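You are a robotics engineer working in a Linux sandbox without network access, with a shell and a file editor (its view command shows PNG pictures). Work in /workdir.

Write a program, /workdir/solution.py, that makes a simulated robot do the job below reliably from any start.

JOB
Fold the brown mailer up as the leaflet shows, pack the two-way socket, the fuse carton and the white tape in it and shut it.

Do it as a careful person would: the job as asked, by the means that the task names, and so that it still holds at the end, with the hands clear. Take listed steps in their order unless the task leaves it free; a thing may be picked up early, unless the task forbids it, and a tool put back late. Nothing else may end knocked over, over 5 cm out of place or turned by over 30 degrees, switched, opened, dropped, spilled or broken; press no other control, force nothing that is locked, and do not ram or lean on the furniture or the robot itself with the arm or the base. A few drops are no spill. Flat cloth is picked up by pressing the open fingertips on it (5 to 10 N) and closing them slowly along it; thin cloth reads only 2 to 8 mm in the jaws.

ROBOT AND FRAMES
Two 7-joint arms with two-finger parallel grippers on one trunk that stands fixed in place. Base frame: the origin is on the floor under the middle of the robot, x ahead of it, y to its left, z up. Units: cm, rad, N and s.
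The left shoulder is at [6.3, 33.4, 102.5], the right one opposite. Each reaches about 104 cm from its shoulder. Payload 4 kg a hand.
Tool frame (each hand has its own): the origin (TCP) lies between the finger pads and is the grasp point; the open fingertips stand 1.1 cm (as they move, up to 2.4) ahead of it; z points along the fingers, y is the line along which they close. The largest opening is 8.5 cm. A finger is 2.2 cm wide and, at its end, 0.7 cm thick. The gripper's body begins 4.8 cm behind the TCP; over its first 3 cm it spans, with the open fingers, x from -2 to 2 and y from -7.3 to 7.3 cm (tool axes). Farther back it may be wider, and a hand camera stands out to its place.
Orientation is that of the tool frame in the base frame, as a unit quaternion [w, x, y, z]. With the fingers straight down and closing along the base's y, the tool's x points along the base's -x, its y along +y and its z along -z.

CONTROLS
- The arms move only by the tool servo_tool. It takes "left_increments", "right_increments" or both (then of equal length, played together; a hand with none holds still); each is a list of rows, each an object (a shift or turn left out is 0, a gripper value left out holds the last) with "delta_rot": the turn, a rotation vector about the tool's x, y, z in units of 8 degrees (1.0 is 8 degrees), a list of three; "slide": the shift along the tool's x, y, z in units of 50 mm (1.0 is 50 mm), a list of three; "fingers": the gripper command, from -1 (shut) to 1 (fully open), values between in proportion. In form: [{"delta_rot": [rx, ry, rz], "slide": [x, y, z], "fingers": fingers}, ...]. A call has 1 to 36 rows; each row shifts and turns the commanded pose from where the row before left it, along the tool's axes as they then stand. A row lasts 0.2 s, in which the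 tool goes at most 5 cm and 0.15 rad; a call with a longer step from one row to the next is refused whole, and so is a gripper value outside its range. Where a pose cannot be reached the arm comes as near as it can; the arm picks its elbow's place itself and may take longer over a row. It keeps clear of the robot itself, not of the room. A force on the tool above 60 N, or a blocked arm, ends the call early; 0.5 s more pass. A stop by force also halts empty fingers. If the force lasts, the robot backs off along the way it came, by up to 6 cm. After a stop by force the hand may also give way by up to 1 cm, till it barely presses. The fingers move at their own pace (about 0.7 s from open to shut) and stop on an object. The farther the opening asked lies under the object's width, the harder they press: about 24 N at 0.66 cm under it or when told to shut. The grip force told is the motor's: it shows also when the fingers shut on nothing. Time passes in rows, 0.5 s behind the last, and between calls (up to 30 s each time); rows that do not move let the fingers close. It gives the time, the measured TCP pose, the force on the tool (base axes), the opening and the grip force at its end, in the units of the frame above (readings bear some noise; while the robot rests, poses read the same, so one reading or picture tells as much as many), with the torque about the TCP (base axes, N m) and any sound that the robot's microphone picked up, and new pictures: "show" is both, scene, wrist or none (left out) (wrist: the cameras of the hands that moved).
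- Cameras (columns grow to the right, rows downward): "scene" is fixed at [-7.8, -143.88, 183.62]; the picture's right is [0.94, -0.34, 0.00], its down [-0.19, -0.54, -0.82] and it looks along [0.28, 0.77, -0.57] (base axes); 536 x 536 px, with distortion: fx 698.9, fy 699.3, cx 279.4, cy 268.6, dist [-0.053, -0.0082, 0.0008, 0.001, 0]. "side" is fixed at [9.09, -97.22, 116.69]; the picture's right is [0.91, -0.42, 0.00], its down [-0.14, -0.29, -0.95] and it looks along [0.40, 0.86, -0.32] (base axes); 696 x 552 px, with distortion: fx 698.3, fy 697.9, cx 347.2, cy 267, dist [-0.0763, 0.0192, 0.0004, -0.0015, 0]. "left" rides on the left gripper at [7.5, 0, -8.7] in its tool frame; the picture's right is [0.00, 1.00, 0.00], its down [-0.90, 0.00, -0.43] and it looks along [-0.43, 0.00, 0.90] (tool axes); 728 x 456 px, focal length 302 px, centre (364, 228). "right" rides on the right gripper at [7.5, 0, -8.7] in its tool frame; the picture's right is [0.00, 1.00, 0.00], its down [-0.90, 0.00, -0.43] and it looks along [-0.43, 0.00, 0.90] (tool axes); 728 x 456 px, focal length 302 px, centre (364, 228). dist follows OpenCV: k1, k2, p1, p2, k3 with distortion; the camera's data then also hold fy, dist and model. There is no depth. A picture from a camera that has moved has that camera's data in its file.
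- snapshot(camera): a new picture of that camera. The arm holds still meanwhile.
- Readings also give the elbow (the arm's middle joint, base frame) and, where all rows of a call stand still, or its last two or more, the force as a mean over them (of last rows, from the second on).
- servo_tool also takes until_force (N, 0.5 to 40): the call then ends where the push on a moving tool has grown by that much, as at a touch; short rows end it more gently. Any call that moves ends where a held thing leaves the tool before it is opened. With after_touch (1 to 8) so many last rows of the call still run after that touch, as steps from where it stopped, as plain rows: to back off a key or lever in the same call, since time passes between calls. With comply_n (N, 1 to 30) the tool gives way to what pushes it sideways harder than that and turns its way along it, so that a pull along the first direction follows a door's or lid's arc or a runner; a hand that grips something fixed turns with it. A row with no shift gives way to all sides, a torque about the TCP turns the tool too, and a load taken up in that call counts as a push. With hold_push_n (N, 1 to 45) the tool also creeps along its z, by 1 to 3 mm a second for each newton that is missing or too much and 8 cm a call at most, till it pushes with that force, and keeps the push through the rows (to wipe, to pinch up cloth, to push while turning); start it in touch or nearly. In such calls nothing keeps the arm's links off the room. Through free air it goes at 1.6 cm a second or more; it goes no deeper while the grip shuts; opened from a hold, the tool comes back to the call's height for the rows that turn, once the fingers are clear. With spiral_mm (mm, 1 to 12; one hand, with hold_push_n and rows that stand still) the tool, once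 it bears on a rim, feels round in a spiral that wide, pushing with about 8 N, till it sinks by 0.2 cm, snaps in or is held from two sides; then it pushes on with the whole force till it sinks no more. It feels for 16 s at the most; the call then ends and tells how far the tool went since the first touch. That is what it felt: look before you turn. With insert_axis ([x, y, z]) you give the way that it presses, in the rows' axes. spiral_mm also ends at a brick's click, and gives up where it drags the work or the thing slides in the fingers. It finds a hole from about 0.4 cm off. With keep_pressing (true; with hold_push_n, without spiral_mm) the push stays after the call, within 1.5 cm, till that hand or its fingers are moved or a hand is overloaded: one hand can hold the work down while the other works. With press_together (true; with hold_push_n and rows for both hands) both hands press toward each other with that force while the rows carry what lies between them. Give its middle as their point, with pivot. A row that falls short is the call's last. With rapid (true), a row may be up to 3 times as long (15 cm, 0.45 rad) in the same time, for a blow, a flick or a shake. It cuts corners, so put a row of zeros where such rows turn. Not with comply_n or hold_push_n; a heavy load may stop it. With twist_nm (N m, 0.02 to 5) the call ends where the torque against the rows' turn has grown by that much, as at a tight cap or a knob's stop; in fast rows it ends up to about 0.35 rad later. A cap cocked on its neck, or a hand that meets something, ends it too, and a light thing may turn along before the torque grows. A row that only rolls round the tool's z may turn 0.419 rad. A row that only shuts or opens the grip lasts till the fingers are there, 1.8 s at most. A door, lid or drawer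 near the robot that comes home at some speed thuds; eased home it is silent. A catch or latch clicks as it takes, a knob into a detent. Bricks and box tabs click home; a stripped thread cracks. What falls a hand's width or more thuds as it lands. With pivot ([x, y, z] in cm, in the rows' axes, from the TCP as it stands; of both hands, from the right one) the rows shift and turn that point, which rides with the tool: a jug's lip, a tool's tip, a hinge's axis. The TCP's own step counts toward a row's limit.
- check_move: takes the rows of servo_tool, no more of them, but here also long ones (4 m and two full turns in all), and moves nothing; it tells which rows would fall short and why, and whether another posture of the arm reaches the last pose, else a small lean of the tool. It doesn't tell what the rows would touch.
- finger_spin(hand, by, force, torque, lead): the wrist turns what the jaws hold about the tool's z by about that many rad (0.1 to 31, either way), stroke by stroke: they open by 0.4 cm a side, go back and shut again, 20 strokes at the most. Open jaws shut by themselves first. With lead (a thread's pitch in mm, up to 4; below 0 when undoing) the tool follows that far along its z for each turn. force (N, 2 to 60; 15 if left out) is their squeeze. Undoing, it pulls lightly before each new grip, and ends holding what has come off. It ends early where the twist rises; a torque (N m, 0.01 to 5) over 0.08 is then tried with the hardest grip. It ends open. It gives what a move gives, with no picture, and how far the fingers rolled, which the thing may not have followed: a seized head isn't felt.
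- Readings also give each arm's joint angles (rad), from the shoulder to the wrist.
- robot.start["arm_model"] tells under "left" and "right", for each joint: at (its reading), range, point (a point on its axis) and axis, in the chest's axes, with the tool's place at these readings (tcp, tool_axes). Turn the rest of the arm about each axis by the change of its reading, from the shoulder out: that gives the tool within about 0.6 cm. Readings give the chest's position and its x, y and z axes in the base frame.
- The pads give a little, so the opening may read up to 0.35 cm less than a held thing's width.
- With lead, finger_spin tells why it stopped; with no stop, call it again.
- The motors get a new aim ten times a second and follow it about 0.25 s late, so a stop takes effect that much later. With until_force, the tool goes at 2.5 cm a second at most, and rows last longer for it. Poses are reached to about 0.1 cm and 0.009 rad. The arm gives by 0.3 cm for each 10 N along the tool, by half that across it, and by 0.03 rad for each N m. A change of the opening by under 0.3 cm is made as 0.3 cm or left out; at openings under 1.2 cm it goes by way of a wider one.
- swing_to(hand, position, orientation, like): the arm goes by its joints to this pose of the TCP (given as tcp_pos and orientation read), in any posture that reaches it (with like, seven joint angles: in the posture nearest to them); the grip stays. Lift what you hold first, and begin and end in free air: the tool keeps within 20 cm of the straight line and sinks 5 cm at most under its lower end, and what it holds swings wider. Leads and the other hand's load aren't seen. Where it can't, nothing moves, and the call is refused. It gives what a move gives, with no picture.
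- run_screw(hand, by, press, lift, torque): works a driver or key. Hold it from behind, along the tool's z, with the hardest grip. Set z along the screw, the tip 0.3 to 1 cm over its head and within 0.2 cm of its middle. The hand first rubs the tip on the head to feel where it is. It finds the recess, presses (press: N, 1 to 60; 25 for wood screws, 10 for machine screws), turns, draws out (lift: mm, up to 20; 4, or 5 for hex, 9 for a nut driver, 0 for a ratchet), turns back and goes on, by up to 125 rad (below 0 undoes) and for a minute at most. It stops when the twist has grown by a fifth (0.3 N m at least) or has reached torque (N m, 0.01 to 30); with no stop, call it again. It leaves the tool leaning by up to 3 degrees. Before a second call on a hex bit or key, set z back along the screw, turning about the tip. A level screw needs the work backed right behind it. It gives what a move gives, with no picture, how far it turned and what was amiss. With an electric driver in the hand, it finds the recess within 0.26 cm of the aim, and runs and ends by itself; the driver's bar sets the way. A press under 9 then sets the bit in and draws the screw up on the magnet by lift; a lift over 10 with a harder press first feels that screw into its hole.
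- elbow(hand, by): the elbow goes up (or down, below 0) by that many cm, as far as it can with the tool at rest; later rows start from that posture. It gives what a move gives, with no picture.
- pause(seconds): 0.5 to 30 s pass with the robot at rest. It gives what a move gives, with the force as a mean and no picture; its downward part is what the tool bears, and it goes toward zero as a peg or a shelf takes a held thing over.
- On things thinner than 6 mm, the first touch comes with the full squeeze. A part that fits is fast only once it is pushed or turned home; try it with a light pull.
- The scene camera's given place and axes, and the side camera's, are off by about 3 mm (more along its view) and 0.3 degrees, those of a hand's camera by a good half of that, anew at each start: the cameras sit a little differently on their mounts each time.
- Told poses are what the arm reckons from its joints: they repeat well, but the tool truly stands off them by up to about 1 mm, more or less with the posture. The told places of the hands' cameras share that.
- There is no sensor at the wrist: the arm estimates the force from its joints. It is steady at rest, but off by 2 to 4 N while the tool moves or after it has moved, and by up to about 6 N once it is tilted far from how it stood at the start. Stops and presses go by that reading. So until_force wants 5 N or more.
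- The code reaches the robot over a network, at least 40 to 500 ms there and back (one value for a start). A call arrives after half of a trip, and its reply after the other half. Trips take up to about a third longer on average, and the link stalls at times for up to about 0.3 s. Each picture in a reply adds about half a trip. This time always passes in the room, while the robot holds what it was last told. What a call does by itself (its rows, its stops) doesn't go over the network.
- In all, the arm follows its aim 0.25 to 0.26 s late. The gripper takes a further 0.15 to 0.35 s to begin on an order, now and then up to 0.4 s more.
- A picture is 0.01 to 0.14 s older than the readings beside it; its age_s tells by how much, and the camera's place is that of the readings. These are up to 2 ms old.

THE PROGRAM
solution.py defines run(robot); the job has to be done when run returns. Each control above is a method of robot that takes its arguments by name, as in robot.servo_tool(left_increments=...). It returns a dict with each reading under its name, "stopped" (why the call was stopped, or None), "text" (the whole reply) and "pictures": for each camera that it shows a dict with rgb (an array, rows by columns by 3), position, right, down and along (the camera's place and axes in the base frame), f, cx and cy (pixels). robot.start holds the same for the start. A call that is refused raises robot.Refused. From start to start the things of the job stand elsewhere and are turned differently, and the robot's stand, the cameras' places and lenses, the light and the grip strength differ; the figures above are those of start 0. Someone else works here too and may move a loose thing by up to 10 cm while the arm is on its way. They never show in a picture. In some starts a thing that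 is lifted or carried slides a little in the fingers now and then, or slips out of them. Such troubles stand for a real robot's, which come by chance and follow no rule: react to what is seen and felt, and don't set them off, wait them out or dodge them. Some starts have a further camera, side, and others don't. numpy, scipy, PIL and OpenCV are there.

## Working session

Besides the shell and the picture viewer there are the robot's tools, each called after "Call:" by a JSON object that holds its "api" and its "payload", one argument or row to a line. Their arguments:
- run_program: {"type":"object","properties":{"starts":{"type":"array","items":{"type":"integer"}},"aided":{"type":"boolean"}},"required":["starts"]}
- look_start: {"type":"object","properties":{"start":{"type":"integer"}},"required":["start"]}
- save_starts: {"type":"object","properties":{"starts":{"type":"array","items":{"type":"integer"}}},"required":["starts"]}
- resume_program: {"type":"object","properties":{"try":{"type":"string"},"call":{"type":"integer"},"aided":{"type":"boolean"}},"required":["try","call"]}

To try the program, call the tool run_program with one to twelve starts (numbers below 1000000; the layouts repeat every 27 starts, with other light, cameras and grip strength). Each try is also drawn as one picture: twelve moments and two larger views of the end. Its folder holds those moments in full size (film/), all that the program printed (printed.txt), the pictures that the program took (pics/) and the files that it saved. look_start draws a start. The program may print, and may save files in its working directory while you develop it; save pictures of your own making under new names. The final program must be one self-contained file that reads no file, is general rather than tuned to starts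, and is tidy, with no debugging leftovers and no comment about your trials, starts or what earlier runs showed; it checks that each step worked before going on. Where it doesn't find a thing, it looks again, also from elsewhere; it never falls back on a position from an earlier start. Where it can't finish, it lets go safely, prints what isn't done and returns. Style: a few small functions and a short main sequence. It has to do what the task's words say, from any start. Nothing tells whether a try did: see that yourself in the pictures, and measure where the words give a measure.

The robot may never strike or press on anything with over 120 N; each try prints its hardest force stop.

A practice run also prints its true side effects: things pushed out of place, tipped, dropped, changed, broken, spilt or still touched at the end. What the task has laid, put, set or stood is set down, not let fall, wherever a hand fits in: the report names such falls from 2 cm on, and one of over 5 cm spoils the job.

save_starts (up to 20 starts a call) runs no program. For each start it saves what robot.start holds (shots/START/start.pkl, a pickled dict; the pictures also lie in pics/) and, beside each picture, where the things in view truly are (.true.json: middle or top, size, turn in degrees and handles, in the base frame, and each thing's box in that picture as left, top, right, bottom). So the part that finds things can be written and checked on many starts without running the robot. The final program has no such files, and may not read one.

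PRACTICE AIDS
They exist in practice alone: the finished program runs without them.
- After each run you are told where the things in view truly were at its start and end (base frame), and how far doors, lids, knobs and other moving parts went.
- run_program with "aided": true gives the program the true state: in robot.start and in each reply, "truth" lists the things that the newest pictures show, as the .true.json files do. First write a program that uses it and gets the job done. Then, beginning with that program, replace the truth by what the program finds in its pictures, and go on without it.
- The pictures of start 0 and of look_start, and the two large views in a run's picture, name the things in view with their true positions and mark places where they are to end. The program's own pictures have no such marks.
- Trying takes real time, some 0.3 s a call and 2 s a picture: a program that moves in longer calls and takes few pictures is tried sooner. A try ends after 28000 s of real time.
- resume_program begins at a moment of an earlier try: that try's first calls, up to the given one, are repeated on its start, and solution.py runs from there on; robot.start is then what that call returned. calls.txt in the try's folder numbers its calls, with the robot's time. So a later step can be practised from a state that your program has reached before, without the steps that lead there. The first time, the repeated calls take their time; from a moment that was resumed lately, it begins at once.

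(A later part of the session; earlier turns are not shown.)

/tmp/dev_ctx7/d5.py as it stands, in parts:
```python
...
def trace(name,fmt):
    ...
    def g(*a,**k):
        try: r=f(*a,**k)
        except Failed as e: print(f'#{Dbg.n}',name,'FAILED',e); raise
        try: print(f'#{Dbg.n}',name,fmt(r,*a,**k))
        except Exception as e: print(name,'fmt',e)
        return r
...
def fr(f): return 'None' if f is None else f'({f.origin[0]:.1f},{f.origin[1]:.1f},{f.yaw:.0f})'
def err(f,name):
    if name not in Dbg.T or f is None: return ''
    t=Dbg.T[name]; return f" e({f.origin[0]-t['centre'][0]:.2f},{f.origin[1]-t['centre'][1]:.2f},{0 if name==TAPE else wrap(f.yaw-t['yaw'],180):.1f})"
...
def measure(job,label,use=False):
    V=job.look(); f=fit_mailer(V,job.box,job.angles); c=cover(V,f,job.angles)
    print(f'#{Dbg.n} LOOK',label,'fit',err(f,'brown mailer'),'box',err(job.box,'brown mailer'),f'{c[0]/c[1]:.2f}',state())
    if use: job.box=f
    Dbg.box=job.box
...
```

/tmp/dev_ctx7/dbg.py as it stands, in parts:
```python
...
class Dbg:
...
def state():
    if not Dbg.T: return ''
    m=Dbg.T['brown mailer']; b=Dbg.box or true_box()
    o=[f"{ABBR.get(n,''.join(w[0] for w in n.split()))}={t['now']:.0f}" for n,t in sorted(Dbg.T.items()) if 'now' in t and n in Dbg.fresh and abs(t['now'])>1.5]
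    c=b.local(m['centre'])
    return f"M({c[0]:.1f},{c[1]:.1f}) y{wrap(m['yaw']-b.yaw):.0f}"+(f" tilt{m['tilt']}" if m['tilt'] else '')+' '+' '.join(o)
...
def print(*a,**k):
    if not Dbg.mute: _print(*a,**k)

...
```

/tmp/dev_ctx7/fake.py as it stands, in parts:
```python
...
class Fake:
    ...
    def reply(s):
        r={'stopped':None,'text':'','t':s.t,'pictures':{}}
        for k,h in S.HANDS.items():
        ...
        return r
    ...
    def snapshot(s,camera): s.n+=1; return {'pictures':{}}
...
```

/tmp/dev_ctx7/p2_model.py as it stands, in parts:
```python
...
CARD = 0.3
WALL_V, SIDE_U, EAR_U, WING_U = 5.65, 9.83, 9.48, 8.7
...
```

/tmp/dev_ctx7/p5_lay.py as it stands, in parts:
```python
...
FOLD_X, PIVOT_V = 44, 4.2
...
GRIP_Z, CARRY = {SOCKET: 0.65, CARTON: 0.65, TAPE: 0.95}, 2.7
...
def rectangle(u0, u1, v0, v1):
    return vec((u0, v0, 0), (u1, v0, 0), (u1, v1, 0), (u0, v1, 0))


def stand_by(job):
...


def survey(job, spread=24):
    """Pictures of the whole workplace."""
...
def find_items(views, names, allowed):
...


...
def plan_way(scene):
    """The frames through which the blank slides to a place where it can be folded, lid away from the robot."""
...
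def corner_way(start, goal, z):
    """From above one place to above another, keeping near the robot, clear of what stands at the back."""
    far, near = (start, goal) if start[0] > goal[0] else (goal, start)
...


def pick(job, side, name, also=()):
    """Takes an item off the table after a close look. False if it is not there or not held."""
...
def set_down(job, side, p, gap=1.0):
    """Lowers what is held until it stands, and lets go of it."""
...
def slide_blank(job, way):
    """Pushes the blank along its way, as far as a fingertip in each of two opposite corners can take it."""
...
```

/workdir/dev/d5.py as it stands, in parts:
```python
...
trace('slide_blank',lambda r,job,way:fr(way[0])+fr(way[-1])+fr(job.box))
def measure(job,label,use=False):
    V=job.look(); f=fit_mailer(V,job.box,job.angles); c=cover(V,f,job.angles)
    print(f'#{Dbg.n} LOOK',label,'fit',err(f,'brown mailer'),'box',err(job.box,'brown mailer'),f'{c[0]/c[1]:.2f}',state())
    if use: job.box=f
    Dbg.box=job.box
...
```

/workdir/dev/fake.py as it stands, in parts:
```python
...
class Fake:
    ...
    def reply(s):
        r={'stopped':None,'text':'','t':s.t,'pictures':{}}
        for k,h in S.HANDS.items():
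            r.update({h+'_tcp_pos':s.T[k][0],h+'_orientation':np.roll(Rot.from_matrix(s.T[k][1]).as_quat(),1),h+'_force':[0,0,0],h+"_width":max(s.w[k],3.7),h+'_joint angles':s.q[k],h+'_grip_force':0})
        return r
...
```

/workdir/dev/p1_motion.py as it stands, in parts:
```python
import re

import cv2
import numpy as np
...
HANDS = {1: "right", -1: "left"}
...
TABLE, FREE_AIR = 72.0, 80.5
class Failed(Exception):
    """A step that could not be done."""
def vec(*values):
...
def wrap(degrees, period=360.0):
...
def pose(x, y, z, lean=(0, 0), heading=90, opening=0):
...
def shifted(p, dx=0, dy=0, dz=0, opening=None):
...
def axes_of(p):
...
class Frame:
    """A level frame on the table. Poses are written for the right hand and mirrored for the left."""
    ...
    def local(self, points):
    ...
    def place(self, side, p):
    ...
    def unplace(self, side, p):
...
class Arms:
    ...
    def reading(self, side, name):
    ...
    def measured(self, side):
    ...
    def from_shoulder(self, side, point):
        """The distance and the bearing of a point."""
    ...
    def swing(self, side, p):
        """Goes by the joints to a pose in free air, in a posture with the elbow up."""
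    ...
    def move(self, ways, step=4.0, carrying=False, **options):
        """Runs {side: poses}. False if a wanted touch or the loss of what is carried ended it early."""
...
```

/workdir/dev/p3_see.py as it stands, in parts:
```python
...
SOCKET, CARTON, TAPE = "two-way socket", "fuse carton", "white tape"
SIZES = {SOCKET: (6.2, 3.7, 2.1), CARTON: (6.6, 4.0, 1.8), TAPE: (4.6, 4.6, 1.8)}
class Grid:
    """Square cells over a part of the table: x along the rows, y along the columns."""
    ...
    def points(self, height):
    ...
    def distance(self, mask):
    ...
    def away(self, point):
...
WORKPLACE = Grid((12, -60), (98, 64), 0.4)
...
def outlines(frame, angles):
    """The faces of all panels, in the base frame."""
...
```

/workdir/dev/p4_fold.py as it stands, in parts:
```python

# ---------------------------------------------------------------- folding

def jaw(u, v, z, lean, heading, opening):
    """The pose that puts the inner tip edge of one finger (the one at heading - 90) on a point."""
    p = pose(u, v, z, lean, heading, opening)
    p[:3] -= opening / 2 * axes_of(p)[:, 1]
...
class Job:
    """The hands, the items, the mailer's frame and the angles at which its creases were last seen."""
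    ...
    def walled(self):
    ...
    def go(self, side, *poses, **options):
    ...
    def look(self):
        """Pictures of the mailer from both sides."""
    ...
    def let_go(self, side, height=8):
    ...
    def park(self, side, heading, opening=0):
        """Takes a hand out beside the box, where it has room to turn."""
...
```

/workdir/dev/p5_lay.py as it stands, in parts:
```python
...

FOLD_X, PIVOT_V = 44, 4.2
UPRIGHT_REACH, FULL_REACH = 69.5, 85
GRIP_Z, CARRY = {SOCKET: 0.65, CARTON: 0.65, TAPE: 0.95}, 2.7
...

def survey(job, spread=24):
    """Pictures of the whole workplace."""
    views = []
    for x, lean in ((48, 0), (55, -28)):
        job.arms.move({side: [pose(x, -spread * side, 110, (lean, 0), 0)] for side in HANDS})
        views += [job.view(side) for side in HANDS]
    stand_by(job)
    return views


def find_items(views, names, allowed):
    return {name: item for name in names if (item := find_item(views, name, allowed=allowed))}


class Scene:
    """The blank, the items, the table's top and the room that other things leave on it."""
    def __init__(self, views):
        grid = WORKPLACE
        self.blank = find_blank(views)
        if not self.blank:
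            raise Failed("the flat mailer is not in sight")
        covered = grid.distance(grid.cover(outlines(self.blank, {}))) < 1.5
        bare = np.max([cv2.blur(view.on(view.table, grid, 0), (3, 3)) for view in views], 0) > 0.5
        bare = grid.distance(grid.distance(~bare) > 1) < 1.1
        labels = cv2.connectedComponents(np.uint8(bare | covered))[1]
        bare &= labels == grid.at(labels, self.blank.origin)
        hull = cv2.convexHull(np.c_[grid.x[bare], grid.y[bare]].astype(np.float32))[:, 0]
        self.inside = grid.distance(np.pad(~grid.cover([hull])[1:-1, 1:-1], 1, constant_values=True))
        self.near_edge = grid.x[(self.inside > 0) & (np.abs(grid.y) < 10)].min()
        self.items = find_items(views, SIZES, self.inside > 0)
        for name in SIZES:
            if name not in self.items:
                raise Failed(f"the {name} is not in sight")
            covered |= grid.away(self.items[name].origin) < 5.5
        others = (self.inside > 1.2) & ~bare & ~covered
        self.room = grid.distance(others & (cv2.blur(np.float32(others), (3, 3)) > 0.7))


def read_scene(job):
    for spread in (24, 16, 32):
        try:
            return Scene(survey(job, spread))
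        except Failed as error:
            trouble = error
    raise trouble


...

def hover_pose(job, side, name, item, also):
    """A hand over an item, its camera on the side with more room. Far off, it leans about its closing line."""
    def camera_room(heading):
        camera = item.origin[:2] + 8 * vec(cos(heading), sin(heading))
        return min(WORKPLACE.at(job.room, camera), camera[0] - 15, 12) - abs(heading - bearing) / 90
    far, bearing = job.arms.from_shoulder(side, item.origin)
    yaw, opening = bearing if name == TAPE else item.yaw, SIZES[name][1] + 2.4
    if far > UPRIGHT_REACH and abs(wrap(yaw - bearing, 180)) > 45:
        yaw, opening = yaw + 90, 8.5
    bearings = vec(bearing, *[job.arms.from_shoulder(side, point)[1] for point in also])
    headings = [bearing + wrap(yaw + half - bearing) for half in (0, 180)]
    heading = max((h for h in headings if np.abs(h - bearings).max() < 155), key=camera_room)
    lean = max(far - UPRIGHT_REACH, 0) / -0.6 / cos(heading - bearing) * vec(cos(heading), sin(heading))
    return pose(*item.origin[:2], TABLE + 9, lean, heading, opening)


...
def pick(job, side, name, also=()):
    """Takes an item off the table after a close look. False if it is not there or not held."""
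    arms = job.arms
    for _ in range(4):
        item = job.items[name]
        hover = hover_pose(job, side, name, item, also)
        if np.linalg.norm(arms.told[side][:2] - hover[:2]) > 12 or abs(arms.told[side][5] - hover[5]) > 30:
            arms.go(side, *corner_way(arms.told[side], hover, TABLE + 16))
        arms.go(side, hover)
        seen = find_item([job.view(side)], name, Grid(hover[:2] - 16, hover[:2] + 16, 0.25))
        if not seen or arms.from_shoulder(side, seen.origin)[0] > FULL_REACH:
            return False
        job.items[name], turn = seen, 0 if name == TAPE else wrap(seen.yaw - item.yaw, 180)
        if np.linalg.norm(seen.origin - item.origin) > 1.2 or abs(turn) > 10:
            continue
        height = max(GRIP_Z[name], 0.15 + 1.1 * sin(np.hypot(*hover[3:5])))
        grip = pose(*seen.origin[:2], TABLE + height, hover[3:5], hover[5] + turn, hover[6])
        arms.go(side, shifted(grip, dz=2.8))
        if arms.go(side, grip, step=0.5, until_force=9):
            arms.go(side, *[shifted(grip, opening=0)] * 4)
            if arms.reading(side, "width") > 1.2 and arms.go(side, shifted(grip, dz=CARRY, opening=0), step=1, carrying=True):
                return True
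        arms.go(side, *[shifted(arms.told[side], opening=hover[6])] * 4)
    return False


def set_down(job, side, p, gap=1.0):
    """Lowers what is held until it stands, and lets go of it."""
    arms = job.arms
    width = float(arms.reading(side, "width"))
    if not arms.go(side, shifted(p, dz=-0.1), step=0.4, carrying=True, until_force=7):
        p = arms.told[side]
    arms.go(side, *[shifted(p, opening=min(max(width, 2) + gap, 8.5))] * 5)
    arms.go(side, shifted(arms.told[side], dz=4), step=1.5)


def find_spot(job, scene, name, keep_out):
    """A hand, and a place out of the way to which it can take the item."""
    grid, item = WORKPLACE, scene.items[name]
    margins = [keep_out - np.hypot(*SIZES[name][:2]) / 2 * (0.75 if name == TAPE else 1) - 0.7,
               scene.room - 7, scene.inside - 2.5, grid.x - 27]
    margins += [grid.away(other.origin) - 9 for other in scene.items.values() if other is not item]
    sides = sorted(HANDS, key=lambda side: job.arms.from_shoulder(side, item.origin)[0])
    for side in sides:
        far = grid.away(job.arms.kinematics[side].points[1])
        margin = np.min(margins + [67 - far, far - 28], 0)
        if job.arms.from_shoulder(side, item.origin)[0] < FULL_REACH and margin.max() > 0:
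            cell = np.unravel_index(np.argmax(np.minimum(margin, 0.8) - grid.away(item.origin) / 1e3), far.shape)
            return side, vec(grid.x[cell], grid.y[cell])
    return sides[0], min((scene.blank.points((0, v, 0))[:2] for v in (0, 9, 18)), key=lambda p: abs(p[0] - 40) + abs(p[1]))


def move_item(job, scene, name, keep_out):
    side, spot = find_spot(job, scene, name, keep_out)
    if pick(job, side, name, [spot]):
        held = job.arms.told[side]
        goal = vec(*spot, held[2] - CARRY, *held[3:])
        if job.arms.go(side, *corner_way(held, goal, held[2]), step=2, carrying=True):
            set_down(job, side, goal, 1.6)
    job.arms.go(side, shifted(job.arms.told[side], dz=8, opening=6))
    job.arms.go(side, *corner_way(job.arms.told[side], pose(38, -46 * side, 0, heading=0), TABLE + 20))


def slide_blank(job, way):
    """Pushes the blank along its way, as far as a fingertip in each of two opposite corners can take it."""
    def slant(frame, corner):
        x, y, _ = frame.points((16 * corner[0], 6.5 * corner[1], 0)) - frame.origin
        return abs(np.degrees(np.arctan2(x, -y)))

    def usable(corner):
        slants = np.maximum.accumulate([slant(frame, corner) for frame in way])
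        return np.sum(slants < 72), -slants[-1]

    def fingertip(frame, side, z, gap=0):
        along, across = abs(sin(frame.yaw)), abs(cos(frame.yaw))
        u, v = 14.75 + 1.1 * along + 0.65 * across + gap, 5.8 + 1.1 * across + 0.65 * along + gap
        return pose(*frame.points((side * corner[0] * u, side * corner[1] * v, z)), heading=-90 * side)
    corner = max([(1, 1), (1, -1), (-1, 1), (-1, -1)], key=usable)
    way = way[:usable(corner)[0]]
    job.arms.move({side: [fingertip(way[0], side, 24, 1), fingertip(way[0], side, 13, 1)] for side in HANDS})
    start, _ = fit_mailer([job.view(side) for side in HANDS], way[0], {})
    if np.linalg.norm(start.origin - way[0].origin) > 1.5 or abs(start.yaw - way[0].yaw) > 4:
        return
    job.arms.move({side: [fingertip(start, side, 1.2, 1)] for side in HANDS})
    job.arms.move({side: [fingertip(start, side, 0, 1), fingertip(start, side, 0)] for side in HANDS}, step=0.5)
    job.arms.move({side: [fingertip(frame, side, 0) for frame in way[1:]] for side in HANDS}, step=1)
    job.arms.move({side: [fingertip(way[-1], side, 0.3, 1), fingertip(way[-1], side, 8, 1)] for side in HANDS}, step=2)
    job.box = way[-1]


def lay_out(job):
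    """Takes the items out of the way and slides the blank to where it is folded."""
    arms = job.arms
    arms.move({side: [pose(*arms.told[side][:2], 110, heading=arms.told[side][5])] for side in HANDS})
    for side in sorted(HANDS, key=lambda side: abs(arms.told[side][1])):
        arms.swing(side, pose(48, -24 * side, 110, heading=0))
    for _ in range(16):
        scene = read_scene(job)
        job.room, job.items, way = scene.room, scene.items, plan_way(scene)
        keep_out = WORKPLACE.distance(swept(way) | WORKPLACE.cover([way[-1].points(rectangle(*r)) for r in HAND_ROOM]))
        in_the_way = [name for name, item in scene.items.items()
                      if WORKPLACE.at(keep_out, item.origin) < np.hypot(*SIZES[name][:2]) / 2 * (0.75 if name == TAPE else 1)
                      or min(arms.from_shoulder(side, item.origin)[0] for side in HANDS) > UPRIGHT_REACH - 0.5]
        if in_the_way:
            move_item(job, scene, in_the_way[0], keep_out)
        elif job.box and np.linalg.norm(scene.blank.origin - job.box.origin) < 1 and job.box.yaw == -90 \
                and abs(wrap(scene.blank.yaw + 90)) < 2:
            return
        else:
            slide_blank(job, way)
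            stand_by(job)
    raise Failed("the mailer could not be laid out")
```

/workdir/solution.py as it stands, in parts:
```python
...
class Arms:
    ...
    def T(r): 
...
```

```bash
cd /workdir; python3 - <<'E'
s=open('dev/p5_lay.py').read()
s=s.replace('''def hover_pose(job, side, name, item, also):
    """A hand over an item, its camera on the side with more room. Far off, it leans about its closing line."""
''','''def in_box(job, item):
    return job.walled() and np.all(np.abs(job.box.local(item.origin)[:2]) < (SIDE_U, WALL_V))


def hover_in_box(job, side, name, item):
    """A hand over an item that lies in the box, closing about along the box."""
    turn = 0 if name == TAPE else wrap(item.yaw - job.box.yaw - 90, 180)
    opening = SIZES[name][1 if abs(turn) <= 45 else 0] + 1.2
    return pose(*item.origin[:2], TABLE + 9, (0, 0), job.box.yaw + 90 + 180 * side + wrap(turn, 90), opening)


def hover_pose(job, side, name, item, also):
    """A hand over an item, its camera on the side with more room. Far off, it leans about its closing line."""
''')
s=s.replace('''        hover = hover_pose(job, side, name, item, also)
''','''        hover = hover_in_box(job, side, name, item) if in_box(job, item) else hover_pose(job, side, name, item, also)
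''')
s=s.replace('''def find_spot(job''','''def clear_hands(job):
    """Sets down or lets go of whatever the hands have, and draws them back."""
    for side in HANDS:
        now, width = job.arms.told[side], float(job.arms.reading(side, "width"))
        with suppress(Failed, job.robot.Refused):
            if side in job.held:
                job.let_go(side)
            elif now[6] == 0 and width > 2:
                set_down(job, side, vec(*now[:2], TABLE + 0.8, *now[3:]))
            else:
                now = shifted(now, opening=min(width + 1.5, 8.5) if width > 0.15 else 0)
                job.arms.go(side, now, now, now, shifted(now, *(-6 * axes_of(now)[:, 2] + (0, 0, 3))), step=1.5)


@contextmanager
def trying(job):
    """Ends a step that goes wrong with the hands clear, so that it can be looked at and tried again."""
    try:
        yield
    except (Failed, job.robot.Refused) as trouble:
        print("Trouble:", trouble)
        clear_hands(job)


def find_spot(job''')
s=s.replace('''    if pick(job, side, name, [spot]):
        held = job.arms.told[side]
        goal = vec(*spot, held[2] - CARRY, *held[3:])
        if job.arms.go(side, *corner_way(held, goal, held[2]), step=2, carrying=True):
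            set_down(job, side, goal, 1.6)
''','''    with trying(job):
        if pick(job, side, name, [spot]):
            held = job.arms.told[side]
            goal = vec(*spot, held[2] - CARRY, *held[3:])
            if job.arms.go(side, *corner_way(held, goal, held[2]), step=2, carrying=True):
                set_down(job, side, goal, 1.6)
''')
s=s.replace("        job.room, job.items, way = scene.room, scene.items, plan_way(scene)\n","        job.room, job.top, job.items, way = scene.room, scene.inside > 0, scene.items, plan_way(scene)\n")
s=s.replace('''            slide_blank(job, way)
            stand_by(job)''','''            with trying(job):
                slide_blank(job, way)
            stand_by(job)''')
s=s.replace('''def find_items(views, names, allowed):
    return {name: item for name in names if (item := find_item(views, name, allowed=allowed))}


''','')
s=s.replace('''        self.items = find_items(views, SIZES, self.inside > 0)
        for name in SIZES:
            if name not in self.items:
                raise Failed(f"the {name} is not in sight")
            covered |= grid.away(self.items[name].origin) < 5.5
''','''        self.items = {name: find_item(views, name, allowed=self.inside > 0) for name in SIZES}
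        for name, item in self.items.items():
            if not item:
                raise Failed(f"the {name} is not in sight")
            covered |= grid.away(item.origin) < 5.5
''')
s=s.replace("    for spread in (24, 16, 32):\n","    for spread in SPREADS:\n").replace("FOLD_X, PIVOT_V = 44, 4.2\n","FOLD_X, PIVOT_V, SPREADS = 44, 4.2, (24, 16, 32)\n").replace("def survey(job, spread=24):","def survey(job, spread):")
s=s.replace('''    if not arms.go(side, shifted(p, dz=-0.1), step=0.4, carrying=True, until_force=7):
        p = arms.told[side]
''','''    if not arms.go(side, shifted(p, dz=-0.1), step=0.4, carrying=True, until_force=7):
        p = arms.told[side]
    width = max(width, 2)
''').replace("min(max(width, 2) + gap, 8.5)","min(width + gap, 8.5)")
open('dev/p5_lay.py','w').write(s)
s=open('dev/p1_motion.py').read()
s=s.replace("import re\n","import re\nfrom contextlib import contextmanager, suppress\n")
open('dev/p1_motion.py','w').write(s)
s=open('dev/p4_fold.py').read()
s=s.replace('''# ---------------------------------------------------------------- folding
''','''# ---------------------------------------------------------------- folding

SLACK = 20

''')
open('dev/p4_fold.py','w').write(s)
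E
cat > dev/p6_pack.py <<'E'


# ---------------------------------------------------------------- packing

SLOTS = {SOCKET: 1, CARTON: -1, TAPE: 0}
STAGE, FRONT_V, OVER_WALL = (22, -6), -11.5, 8.3


def around(point, half):
    return Grid(vec(*point[:2]) - half, vec(*point[:2]) + half, 0.25)


def offset_in_hand(job, side, name):
    """How far the held item stands off the fingers' middle, toward the camera; None if it is not held squarely."""
    hand = job.arms.told[side]
    if abs(job.arms.reading(side, "width") - SIZES[name][1]) > 0.6 or np.hypot(*hand[3:5]) > 3:
        return None
    score, x, y, _ = match_item(job.view(side, holding=True), name, around(hand, 8), hand[5] + vec(0, 180),
                                hand[2] - TABLE - GRIP_Z[name])
    offset = (vec(x, y, 0) - hand[:3]) @ axes_of(hand)[:, 0]
    print('in hand', name, f'{score:.2f} {offset:.2f}', Dbg.T and (vec(*Dbg.T[name]['centre']) - job.arms.measured(side)[:3]) @ axes_of(hand))  #dev
    return offset if score > 0.3 and abs(offset) < 2 else None


def carry_to_stage(job, side, inside):
    """Takes the held item to a free place beside the box, low over the table."""
    now = job.box.unplace(side, job.arms.told[side])
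    u, v, low = now[:3]
    if inside:
        way = [(u, v, OVER_WALL + 1), (u, FRONT_V, OVER_WALL + 1), (u, FRONT_V, low), (STAGE[0], FRONT_V, low)]
    else:
        way = [(u, STAGE[1], low) if u > STAGE[0] else (STAGE[0] + 3, v, low)]
    return job.go(side, *[vec(*point, *now[3:]) for point in [*way, (*STAGE, low)]], step=2, carrying=True)


def put_in(job, side, name):
    """Sets the held item down in the box. If it is not held squarely, it is set down beside the box instead."""
    inside = in_box(job, job.items[name])
    offset = offset_in_hand(job, side, name) if inside else None
    u, way = 2.8 * side * SLOTS[name], []
    if offset is None:
        if not carry_to_stage(job, side, inside):
            return False
        offset = offset_in_hand(job, side, name)
        if offset is None:
            set_down(job, side, shifted(job.arms.told[side], dz=-CARRY), 1.6)
            return False
        low, high = CARRY + GRIP_Z[name], OVER_WALL + GRIP_Z[name]
        way = [pose(*STAGE, low, heading=240), pose(15, FRONT_V + offset, low, heading=255),
               *[pose(u, v + offset, z, heading=270) for v, z in ((FRONT_V, low), (FRONT_V, high), (0.3, high))]]
    goal = pose(u, 0.3 + offset, CARD + GRIP_Z[name], heading=270)
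    if not job.go(side, *way, shifted(goal, dz=2.3), step=2, carrying=True):
        return False
    return set_down(job, side, job.box.place(side, goal), 0.8 if SLOTS[name] else 0.6)


def push_aside(job, side, name):
    """Makes room for the next item, stopping short of where the lid's wing comes."""
    def fingers(u, z):
        return pose(side * SLOTS[name] * u, 0.3, z, heading=270)
    job.go(side, fingers(0, 5), fingers(-1, 5), fingers(-1, 1))
    job.go(side, fingers(6.2 - SIZES[name][1], 1), fingers(1.5, 1), step=0.6)


def look_for(job, side, name):
    """The item's frame, seen from over the box or else from high over the table."""
    now = job.box.unplace(side, job.arms.told[side])
    job.go(side, vec(*now[:2], 14, *now[3:]))
    if np.hypot(*now[:2]) > 14 or now[5] < 200:
        job.park(side, None)
    job.go(side, pose(0, 1.5, 14, heading=270, opening=6))
    view = job.view(side)
    job.park(side, None)
    item = find_item([view], name, around(job.box.origin, 22), CARD)
    for spread in SPREADS:
        item = item or find_item(survey(job, spread), name, allowed=job.top)
    if not item:
        raise Failed(f"the {name} is not in sight")
    return item


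def lies_well(job, name, item):
    """Whether an item lies in the box, clear of where the lid's flaps come."""
    length, width = vec(*SIZES[name][:2]) / 2
    corners = rectangle(-length, length, -width, width)
    u, v, _ = job.box.local(Frame(*item.origin, job.box.yaw if name == TAPE else item.yaw).points(corners)).T
    return np.abs(u).max() < 8.3 and -5 < v.min() and v.max() < 6.5


def pack(job, name):
    job.room = np.minimum(job.room, WORKPLACE.distance(WORKPLACE.cover(outlines(job.box, job.angles))))
    for _ in range(7):
        item, laid = job.items[name], False
        side = min(HANDS, key=lambda side: job.arms.from_shoulder(side, item.origin)[0])
        if in_box(job, item):
            side = min(HANDS, key=lambda side: abs(hover_in_box(job, side, name, item)[5]))
        with trying(job):
            job.park(side, None, 6)
            laid = pick(job, side, name, [job.box.points((side * STAGE[0], STAGE[1], 0))]) and put_in(job, side, name)
            if laid and SLOTS[name]:
                push_aside(job, side, name)
        job.items[name] = look_for(job, side, name)
        if laid and lies_well(job, name, job.items[name]):
            return
    raise Failed(f"the {name} could not be packed")
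E
cat > dev/p7_main.py <<'E'


# ---------------------------------------------------------------- the job

def stands_as(job, wanted):
    """Looks at the mailer and notes where it is. True if its folds stand at the wanted angles."""
    views = job.look()
    frame, seen = fit_mailer(views, job.box, {**job.angles, **wanted}, [*{"lid": 0, **wanted}])
    score, area = cover(views, frame, seen)
    if np.linalg.norm(frame.origin - job.box.origin) > 0.7 or abs(frame.yaw - job.box.yaw) > 2.5:
        job.box = frame
    good = score > 0.6 * area and all(abs(seen[name] - angle) < SLACK for name, angle in wanted.items() if angle > 45)
    report(job, frame, seen, wanted, score / area, good)  #dev
    job.angles = {**job.angles, **wanted} if good else seen
    return good


def fold(job, action, wanted, *side):
    for _ in range(3):
        with trying(job):
            action(job, *side)
        if stands_as(job, wanted):
            return
    raise Failed("the card does not stay as it should")


def ears(name, angle):
    return {(name, side): angle for side in HANDS}


def side_wall(side):
    return {(name, side): 90 for name in ("outer", "top", "inner")}


STEPS = [
    ("lay the blank out", lay_out),
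    ("fold the front wall", fold, fold_front, {"front": 89, **ears("front ear", -20)}),
    ("fold the back wall", fold, fold_back, {"back": 89, ("wing", -1): 14, **ears("back ear", -22)}),
    ("fold the right ears", fold, fold_ears, {"front": 82, ("front ear", 1): 88, ("back ear", 1): 88}, 1),
    ("fold the left ears", fold, fold_ears,
     {"front": 89, ("front ear", -1): 88, ("back ear", -1): 88, ("wing", -1): -4, "lid": -12}, -1),
    ("fold the right wall", fold, fold_side, side_wall(1), 1),
    ("fold the left wall", fold, fold_side, side_wall(-1), -1),
    ("place the box", fold, place_box, {}),
    *[(f"pack the {name}", pack, name) for name in SIZES],
    ("look the box over", stands_as, {}),
    ("fold the tuck flap", fold, fold_tuck, {"tuck": 63, "lid": 0}),
    ("fold the right wing", fold, fold_wing, {("wing", 1): 92}, 1),
    ("fold the left wing", fold, fold_wing, {("wing", -1): 92}, -1),
    ("shut the lid", fold, shut_lid, {"lid": 90, "tuck": 90})]


def run(robot):
    job = Job(robot)
    begin(job)  #dev
    for done, (_, step, *arguments) in enumerate(STEPS):
        try:
            step(job, *arguments)
        except (Failed, robot.Refused) as trouble:
            clear_hands(job)
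            print(f"Stopped: {trouble}. Not done: {', '.join(name for name, *_ in STEPS[done:])}.")
            return
    print("The mailer is folded, packed and shut.")
E
python3 - <<'E'
s=open('/workdir/dev/p5_lay.py').read()
a=s.index('def set_down'); b=s.index('def clear_hands')
s=s[:a]+'''def set_down(job, side, p, gap=1.0):
    """Lowers what is held until it stands, and lets go of it. False if it was lost on the way."""
    arms = job.arms
    width = float(arms.reading(side, "width"))
    if not arms.go(side, shifted(p, dz=-0.1), step=0.4, carrying=True, until_force=7):
        p = arms.told[side]
    kept = "left the tool" not in str(arms.reply["stopped"])
    arms.go(side, *[shifted(p, opening=min(width + gap, 8.5))] * 5)
    arms.go(side, shifted(arms.told[side], dz=4), step=1.5)
    return kept


'''+s[b:]
open('/workdir/dev/p5_lay.py','w').write(s)
s=open('/workdir/dev/d5.py').read()
a=s.index('def measure(')
s=s[:a]+'''trace('look_for',lambda r,job,side,name:f'{name} {job.box.local(r.origin)[:2]} {r.yaw:.0f}'+err(r,name))
trace('put_in',lambda r,*a:f'{r}')
def short(n): return n if isinstance(n,str) else 'rl'[n[1]<0]+''.join(w[0] for w in n[0].split())
def report(job,frame,seen,wanted,c,good):
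    print(f'#{Dbg.n} LOOK','ok' if good else 'BAD',*[f'{short(n)}:{seen[n]:.0f}' for n in {'lid':0,**wanted}],f'{c:.2f} fit',err(frame,'brown mailer') or fr(frame),'box',err(job.box,'brown mailer') or fr(job.box),state())
    Dbg.box=job.box; Dbg.angles.update(wanted)
def begin(job):
    Dbg.quiet=True; Dbg.job=job
    if Dbg.dry: go_dry()
def go_dry():
    global find_item,fit_mailer,cover,match_item,lies_well
    Job.view=lambda s,side,**k:s.robot.snapshot(camera='x')
    def lay(job):
        job.arms.move({s:[pose(*job.arms.told[s][:2],110,heading=job.arms.told[s][5])] for s in HANDS})
        for s in sorted(HANDS,key=lambda s:abs(job.arms.told[s][1])): job.arms.swing(s,pose(48,-24*s,110,heading=0))
        stand_by(job); job.box=Dbg.box=Frame(float(os.environ.get('X',44)),0,72,-90); job.room=WORKPLACE.x*0+20
        job.items={SOCKET:Frame(*eval(os.environ.get('S','67,-23,72,100'))),CARTON:Frame(*eval(os.environ.get('C','50,-35,72,-60'))),TAPE:Frame(*eval(os.environ.get('T','70,37,72,0')))}
    STEPS[0]=('lay',lay)
    find_item=lambda v,n,*a,**k:Dbg.job.items[n]
    match_item=lambda v,n,g,*a:(1,g.x.mean(),g.y.mean(),0)
    lies_well=lambda *a:True
    fit_mailer=lambda v,f,a,free:(f,{'lid':0,**a})
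    cover=lambda *a:(1,1)
'''
open('/workdir/dev/d5.py','w').write(s)
open('/workdir/dev/all','w').write('''#!/bin/bash
/workdir/dev/mk p1_motion.py p2_model.py p3_see.py p4_fold.py p5_lay.py p6_pack.py dbg.py d5.py p7_main.py $1
''')
open('/workdir/dev/final','w').write('''#!/bin/bash
cd /workdir/dev; cat p0_head.py p1_motion.py p2_model.py p3_see.py p4_fold.py p5_lay.py p6_pack.py p7_main.py | grep -v '#dev$' | sed 's/ and not Dbg.dry//' > ../solution.py
python3 -m py_compile ../solution.py; grep -n 'Dbg' ../solution.py
''')
open('/workdir/dev/p0_head.py','w').write('"""Folds the mailer, packs the socket, the fuse carton and the tape in it and shuts it."""\n')
s=open('/workdir/dev/fake.py').read()
s=s.replace('h+"_width":max(s.w[k],3.7)','h+"_width":max(s.w[k],4.1)')
open('/workdir/dev/fake.py','w').write(s)
E
chmod +x dev/final; dev/all; X=44 dev/dry 0 2>&1 | cut -c1-200 > /tmp/dry.txt; wc /tmp/dry.txt; grep -E "HANDS|UNREACH|TOO|j[0-9]=|Error|rror|time|table|line" /tmp/dry.txt | head -60
```

```text
  38   97 2311 /tmp/dry.txt
#47:fold1374>fold_back>raise_back l/table:0.5(coup-) 
#48:fold1374>fold_back>raise_back l/table:0.6(coup-) 
#143:fold1374>fold_side>roll_side HANDS:1.1(l.driv-/r.fing+) 
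#144:fold1374>fold_side>roll_side HANDS:1.1(l.driv-/r.coup+) 
#145:fold1374>fold_side>let_go HANDS:1.0(l.driv-/r.coup+) 
#147:fold1374>fold_side HANDS:1.1(l.cam/r.base) 
#148:fold1374>fold_side HANDS:1.0(l.cam/r.base) 
#155:fold1374>fold_side HANDS:0.9(l.cam/r.base) 
#156:fold1374>fold_side HANDS:0.7(l.cam/r.base) 
#158:fold1374>fold_side HANDS:0.9(l.cam/r.base) 
#189:fold1374>fold_side>roll_side r/rtop:0.5(coup-) r/rinner:0.5(coup-) HANDS:1.1(l.fing-/r.driv+) 
#190:fold1374>fold_side>roll_side HANDS:1.1(l.coup-/r.driv+) r/rtop:0.5(coup-) r/rinner:0.5(coup-) 
#191:fold1374>fold_side>let_go HANDS:1.0(l.coup-/r.driv+) 
#193:fold1374>fold_side HANDS:1.1(l.base/r.cam) 
#194:fold1374>fold_side HANDS:1.0(l.base/r.cam) 
#201:fold1374>fold_side HANDS:0.9(l.base/r.cam) 
#202:fold1374>fold_side HANDS:0.7(l.base/r.cam) 
#204:fold1374>fold_side HANDS:0.9(l.base/r.cam) 
time 1110.7 calls 382
```

```bash
cd /workdir; cat /tmp/dry.txt | grep -v "HANDS"; grep -n "def fold(" solution.py; wc -l solution.py
```

```text
#47:fold1374>fold_back>raise_back l/table:0.5(coup-) 
#48:fold1374>fold_back>raise_back l/table:0.6(coup-) 
#58:fold1374>fold_back l/lwing:-0.1(knuck-) 
#59:fold1374>fold_back l/lwing:0.2(cam) 
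#178:fold1374>fold_side>hold r/rtop:0.5(coup-) r/rinner:0.5(coup-) 
#179:fold1374>fold_side>hold r/rtop:0.5(coup-) r/rinner:0.5(coup-) 
#180:fold1374>fold_side>prise_up r/rtop:0.5(coup-) r/rinner:0.5(coup-) 
#181:fold1374>fold_side>prise_up r/rtop:0.5(coup-) r/rinner:0.5(coup-) 
#182:fold1374>fold_side>prise_up r/rtop:0.5(coup-) r/rinner:0.5(coup-) 
#184:fold1374>fold_side>prise_up r/rtop:0.5(coup-) r/rinner:0.5(coup-) 
#185:fold1374>fold_side>roll_side>park r/rtop:0.5(coup-) r/rinner:0.5(coup-) 
#186:fold1374>fold_side>roll_side>park r/rtop:0.5(coup-) r/rinner:0.5(coup-) 
#187:fold1374>fold_side>roll_side r/rtop:0.5(coup-) r/rinner:0.5(coup-) 
#188:fold1374>fold_side>roll_side r/rtop:0.5(coup-) r/rinner:0.5(coup-) 
#224:fold1374>place_box l/lid:-0.1(coup-) l/ltop:0.5(knuck-) l/linner:0.5(knuck-) l/tuck:0.4(knuck-) 
#225:fold1375>stands_as>look>park l/tuck:0.4(knuck-) 
#226:fold1375>stands_as>look>park l/tuck:0.3(coup-) 
#244:pack1232>put_in>set_down r/rtop:0.4(coup-) r/rinner:0.4(coup-) 
#265:pack1232>put_in>set_down r/ltop:0.4(coup+) r/linner:0.4(coup+) 
#344:fold1374>fold_wing l/lwing:-0.1(knuck-) 
#364:fold1374>shut_lid l/tuck:-0.1(knuck+) 
time 1110.7 calls 382
1371:def fold(job, action, wanted, *side):
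1423 solution.py
```

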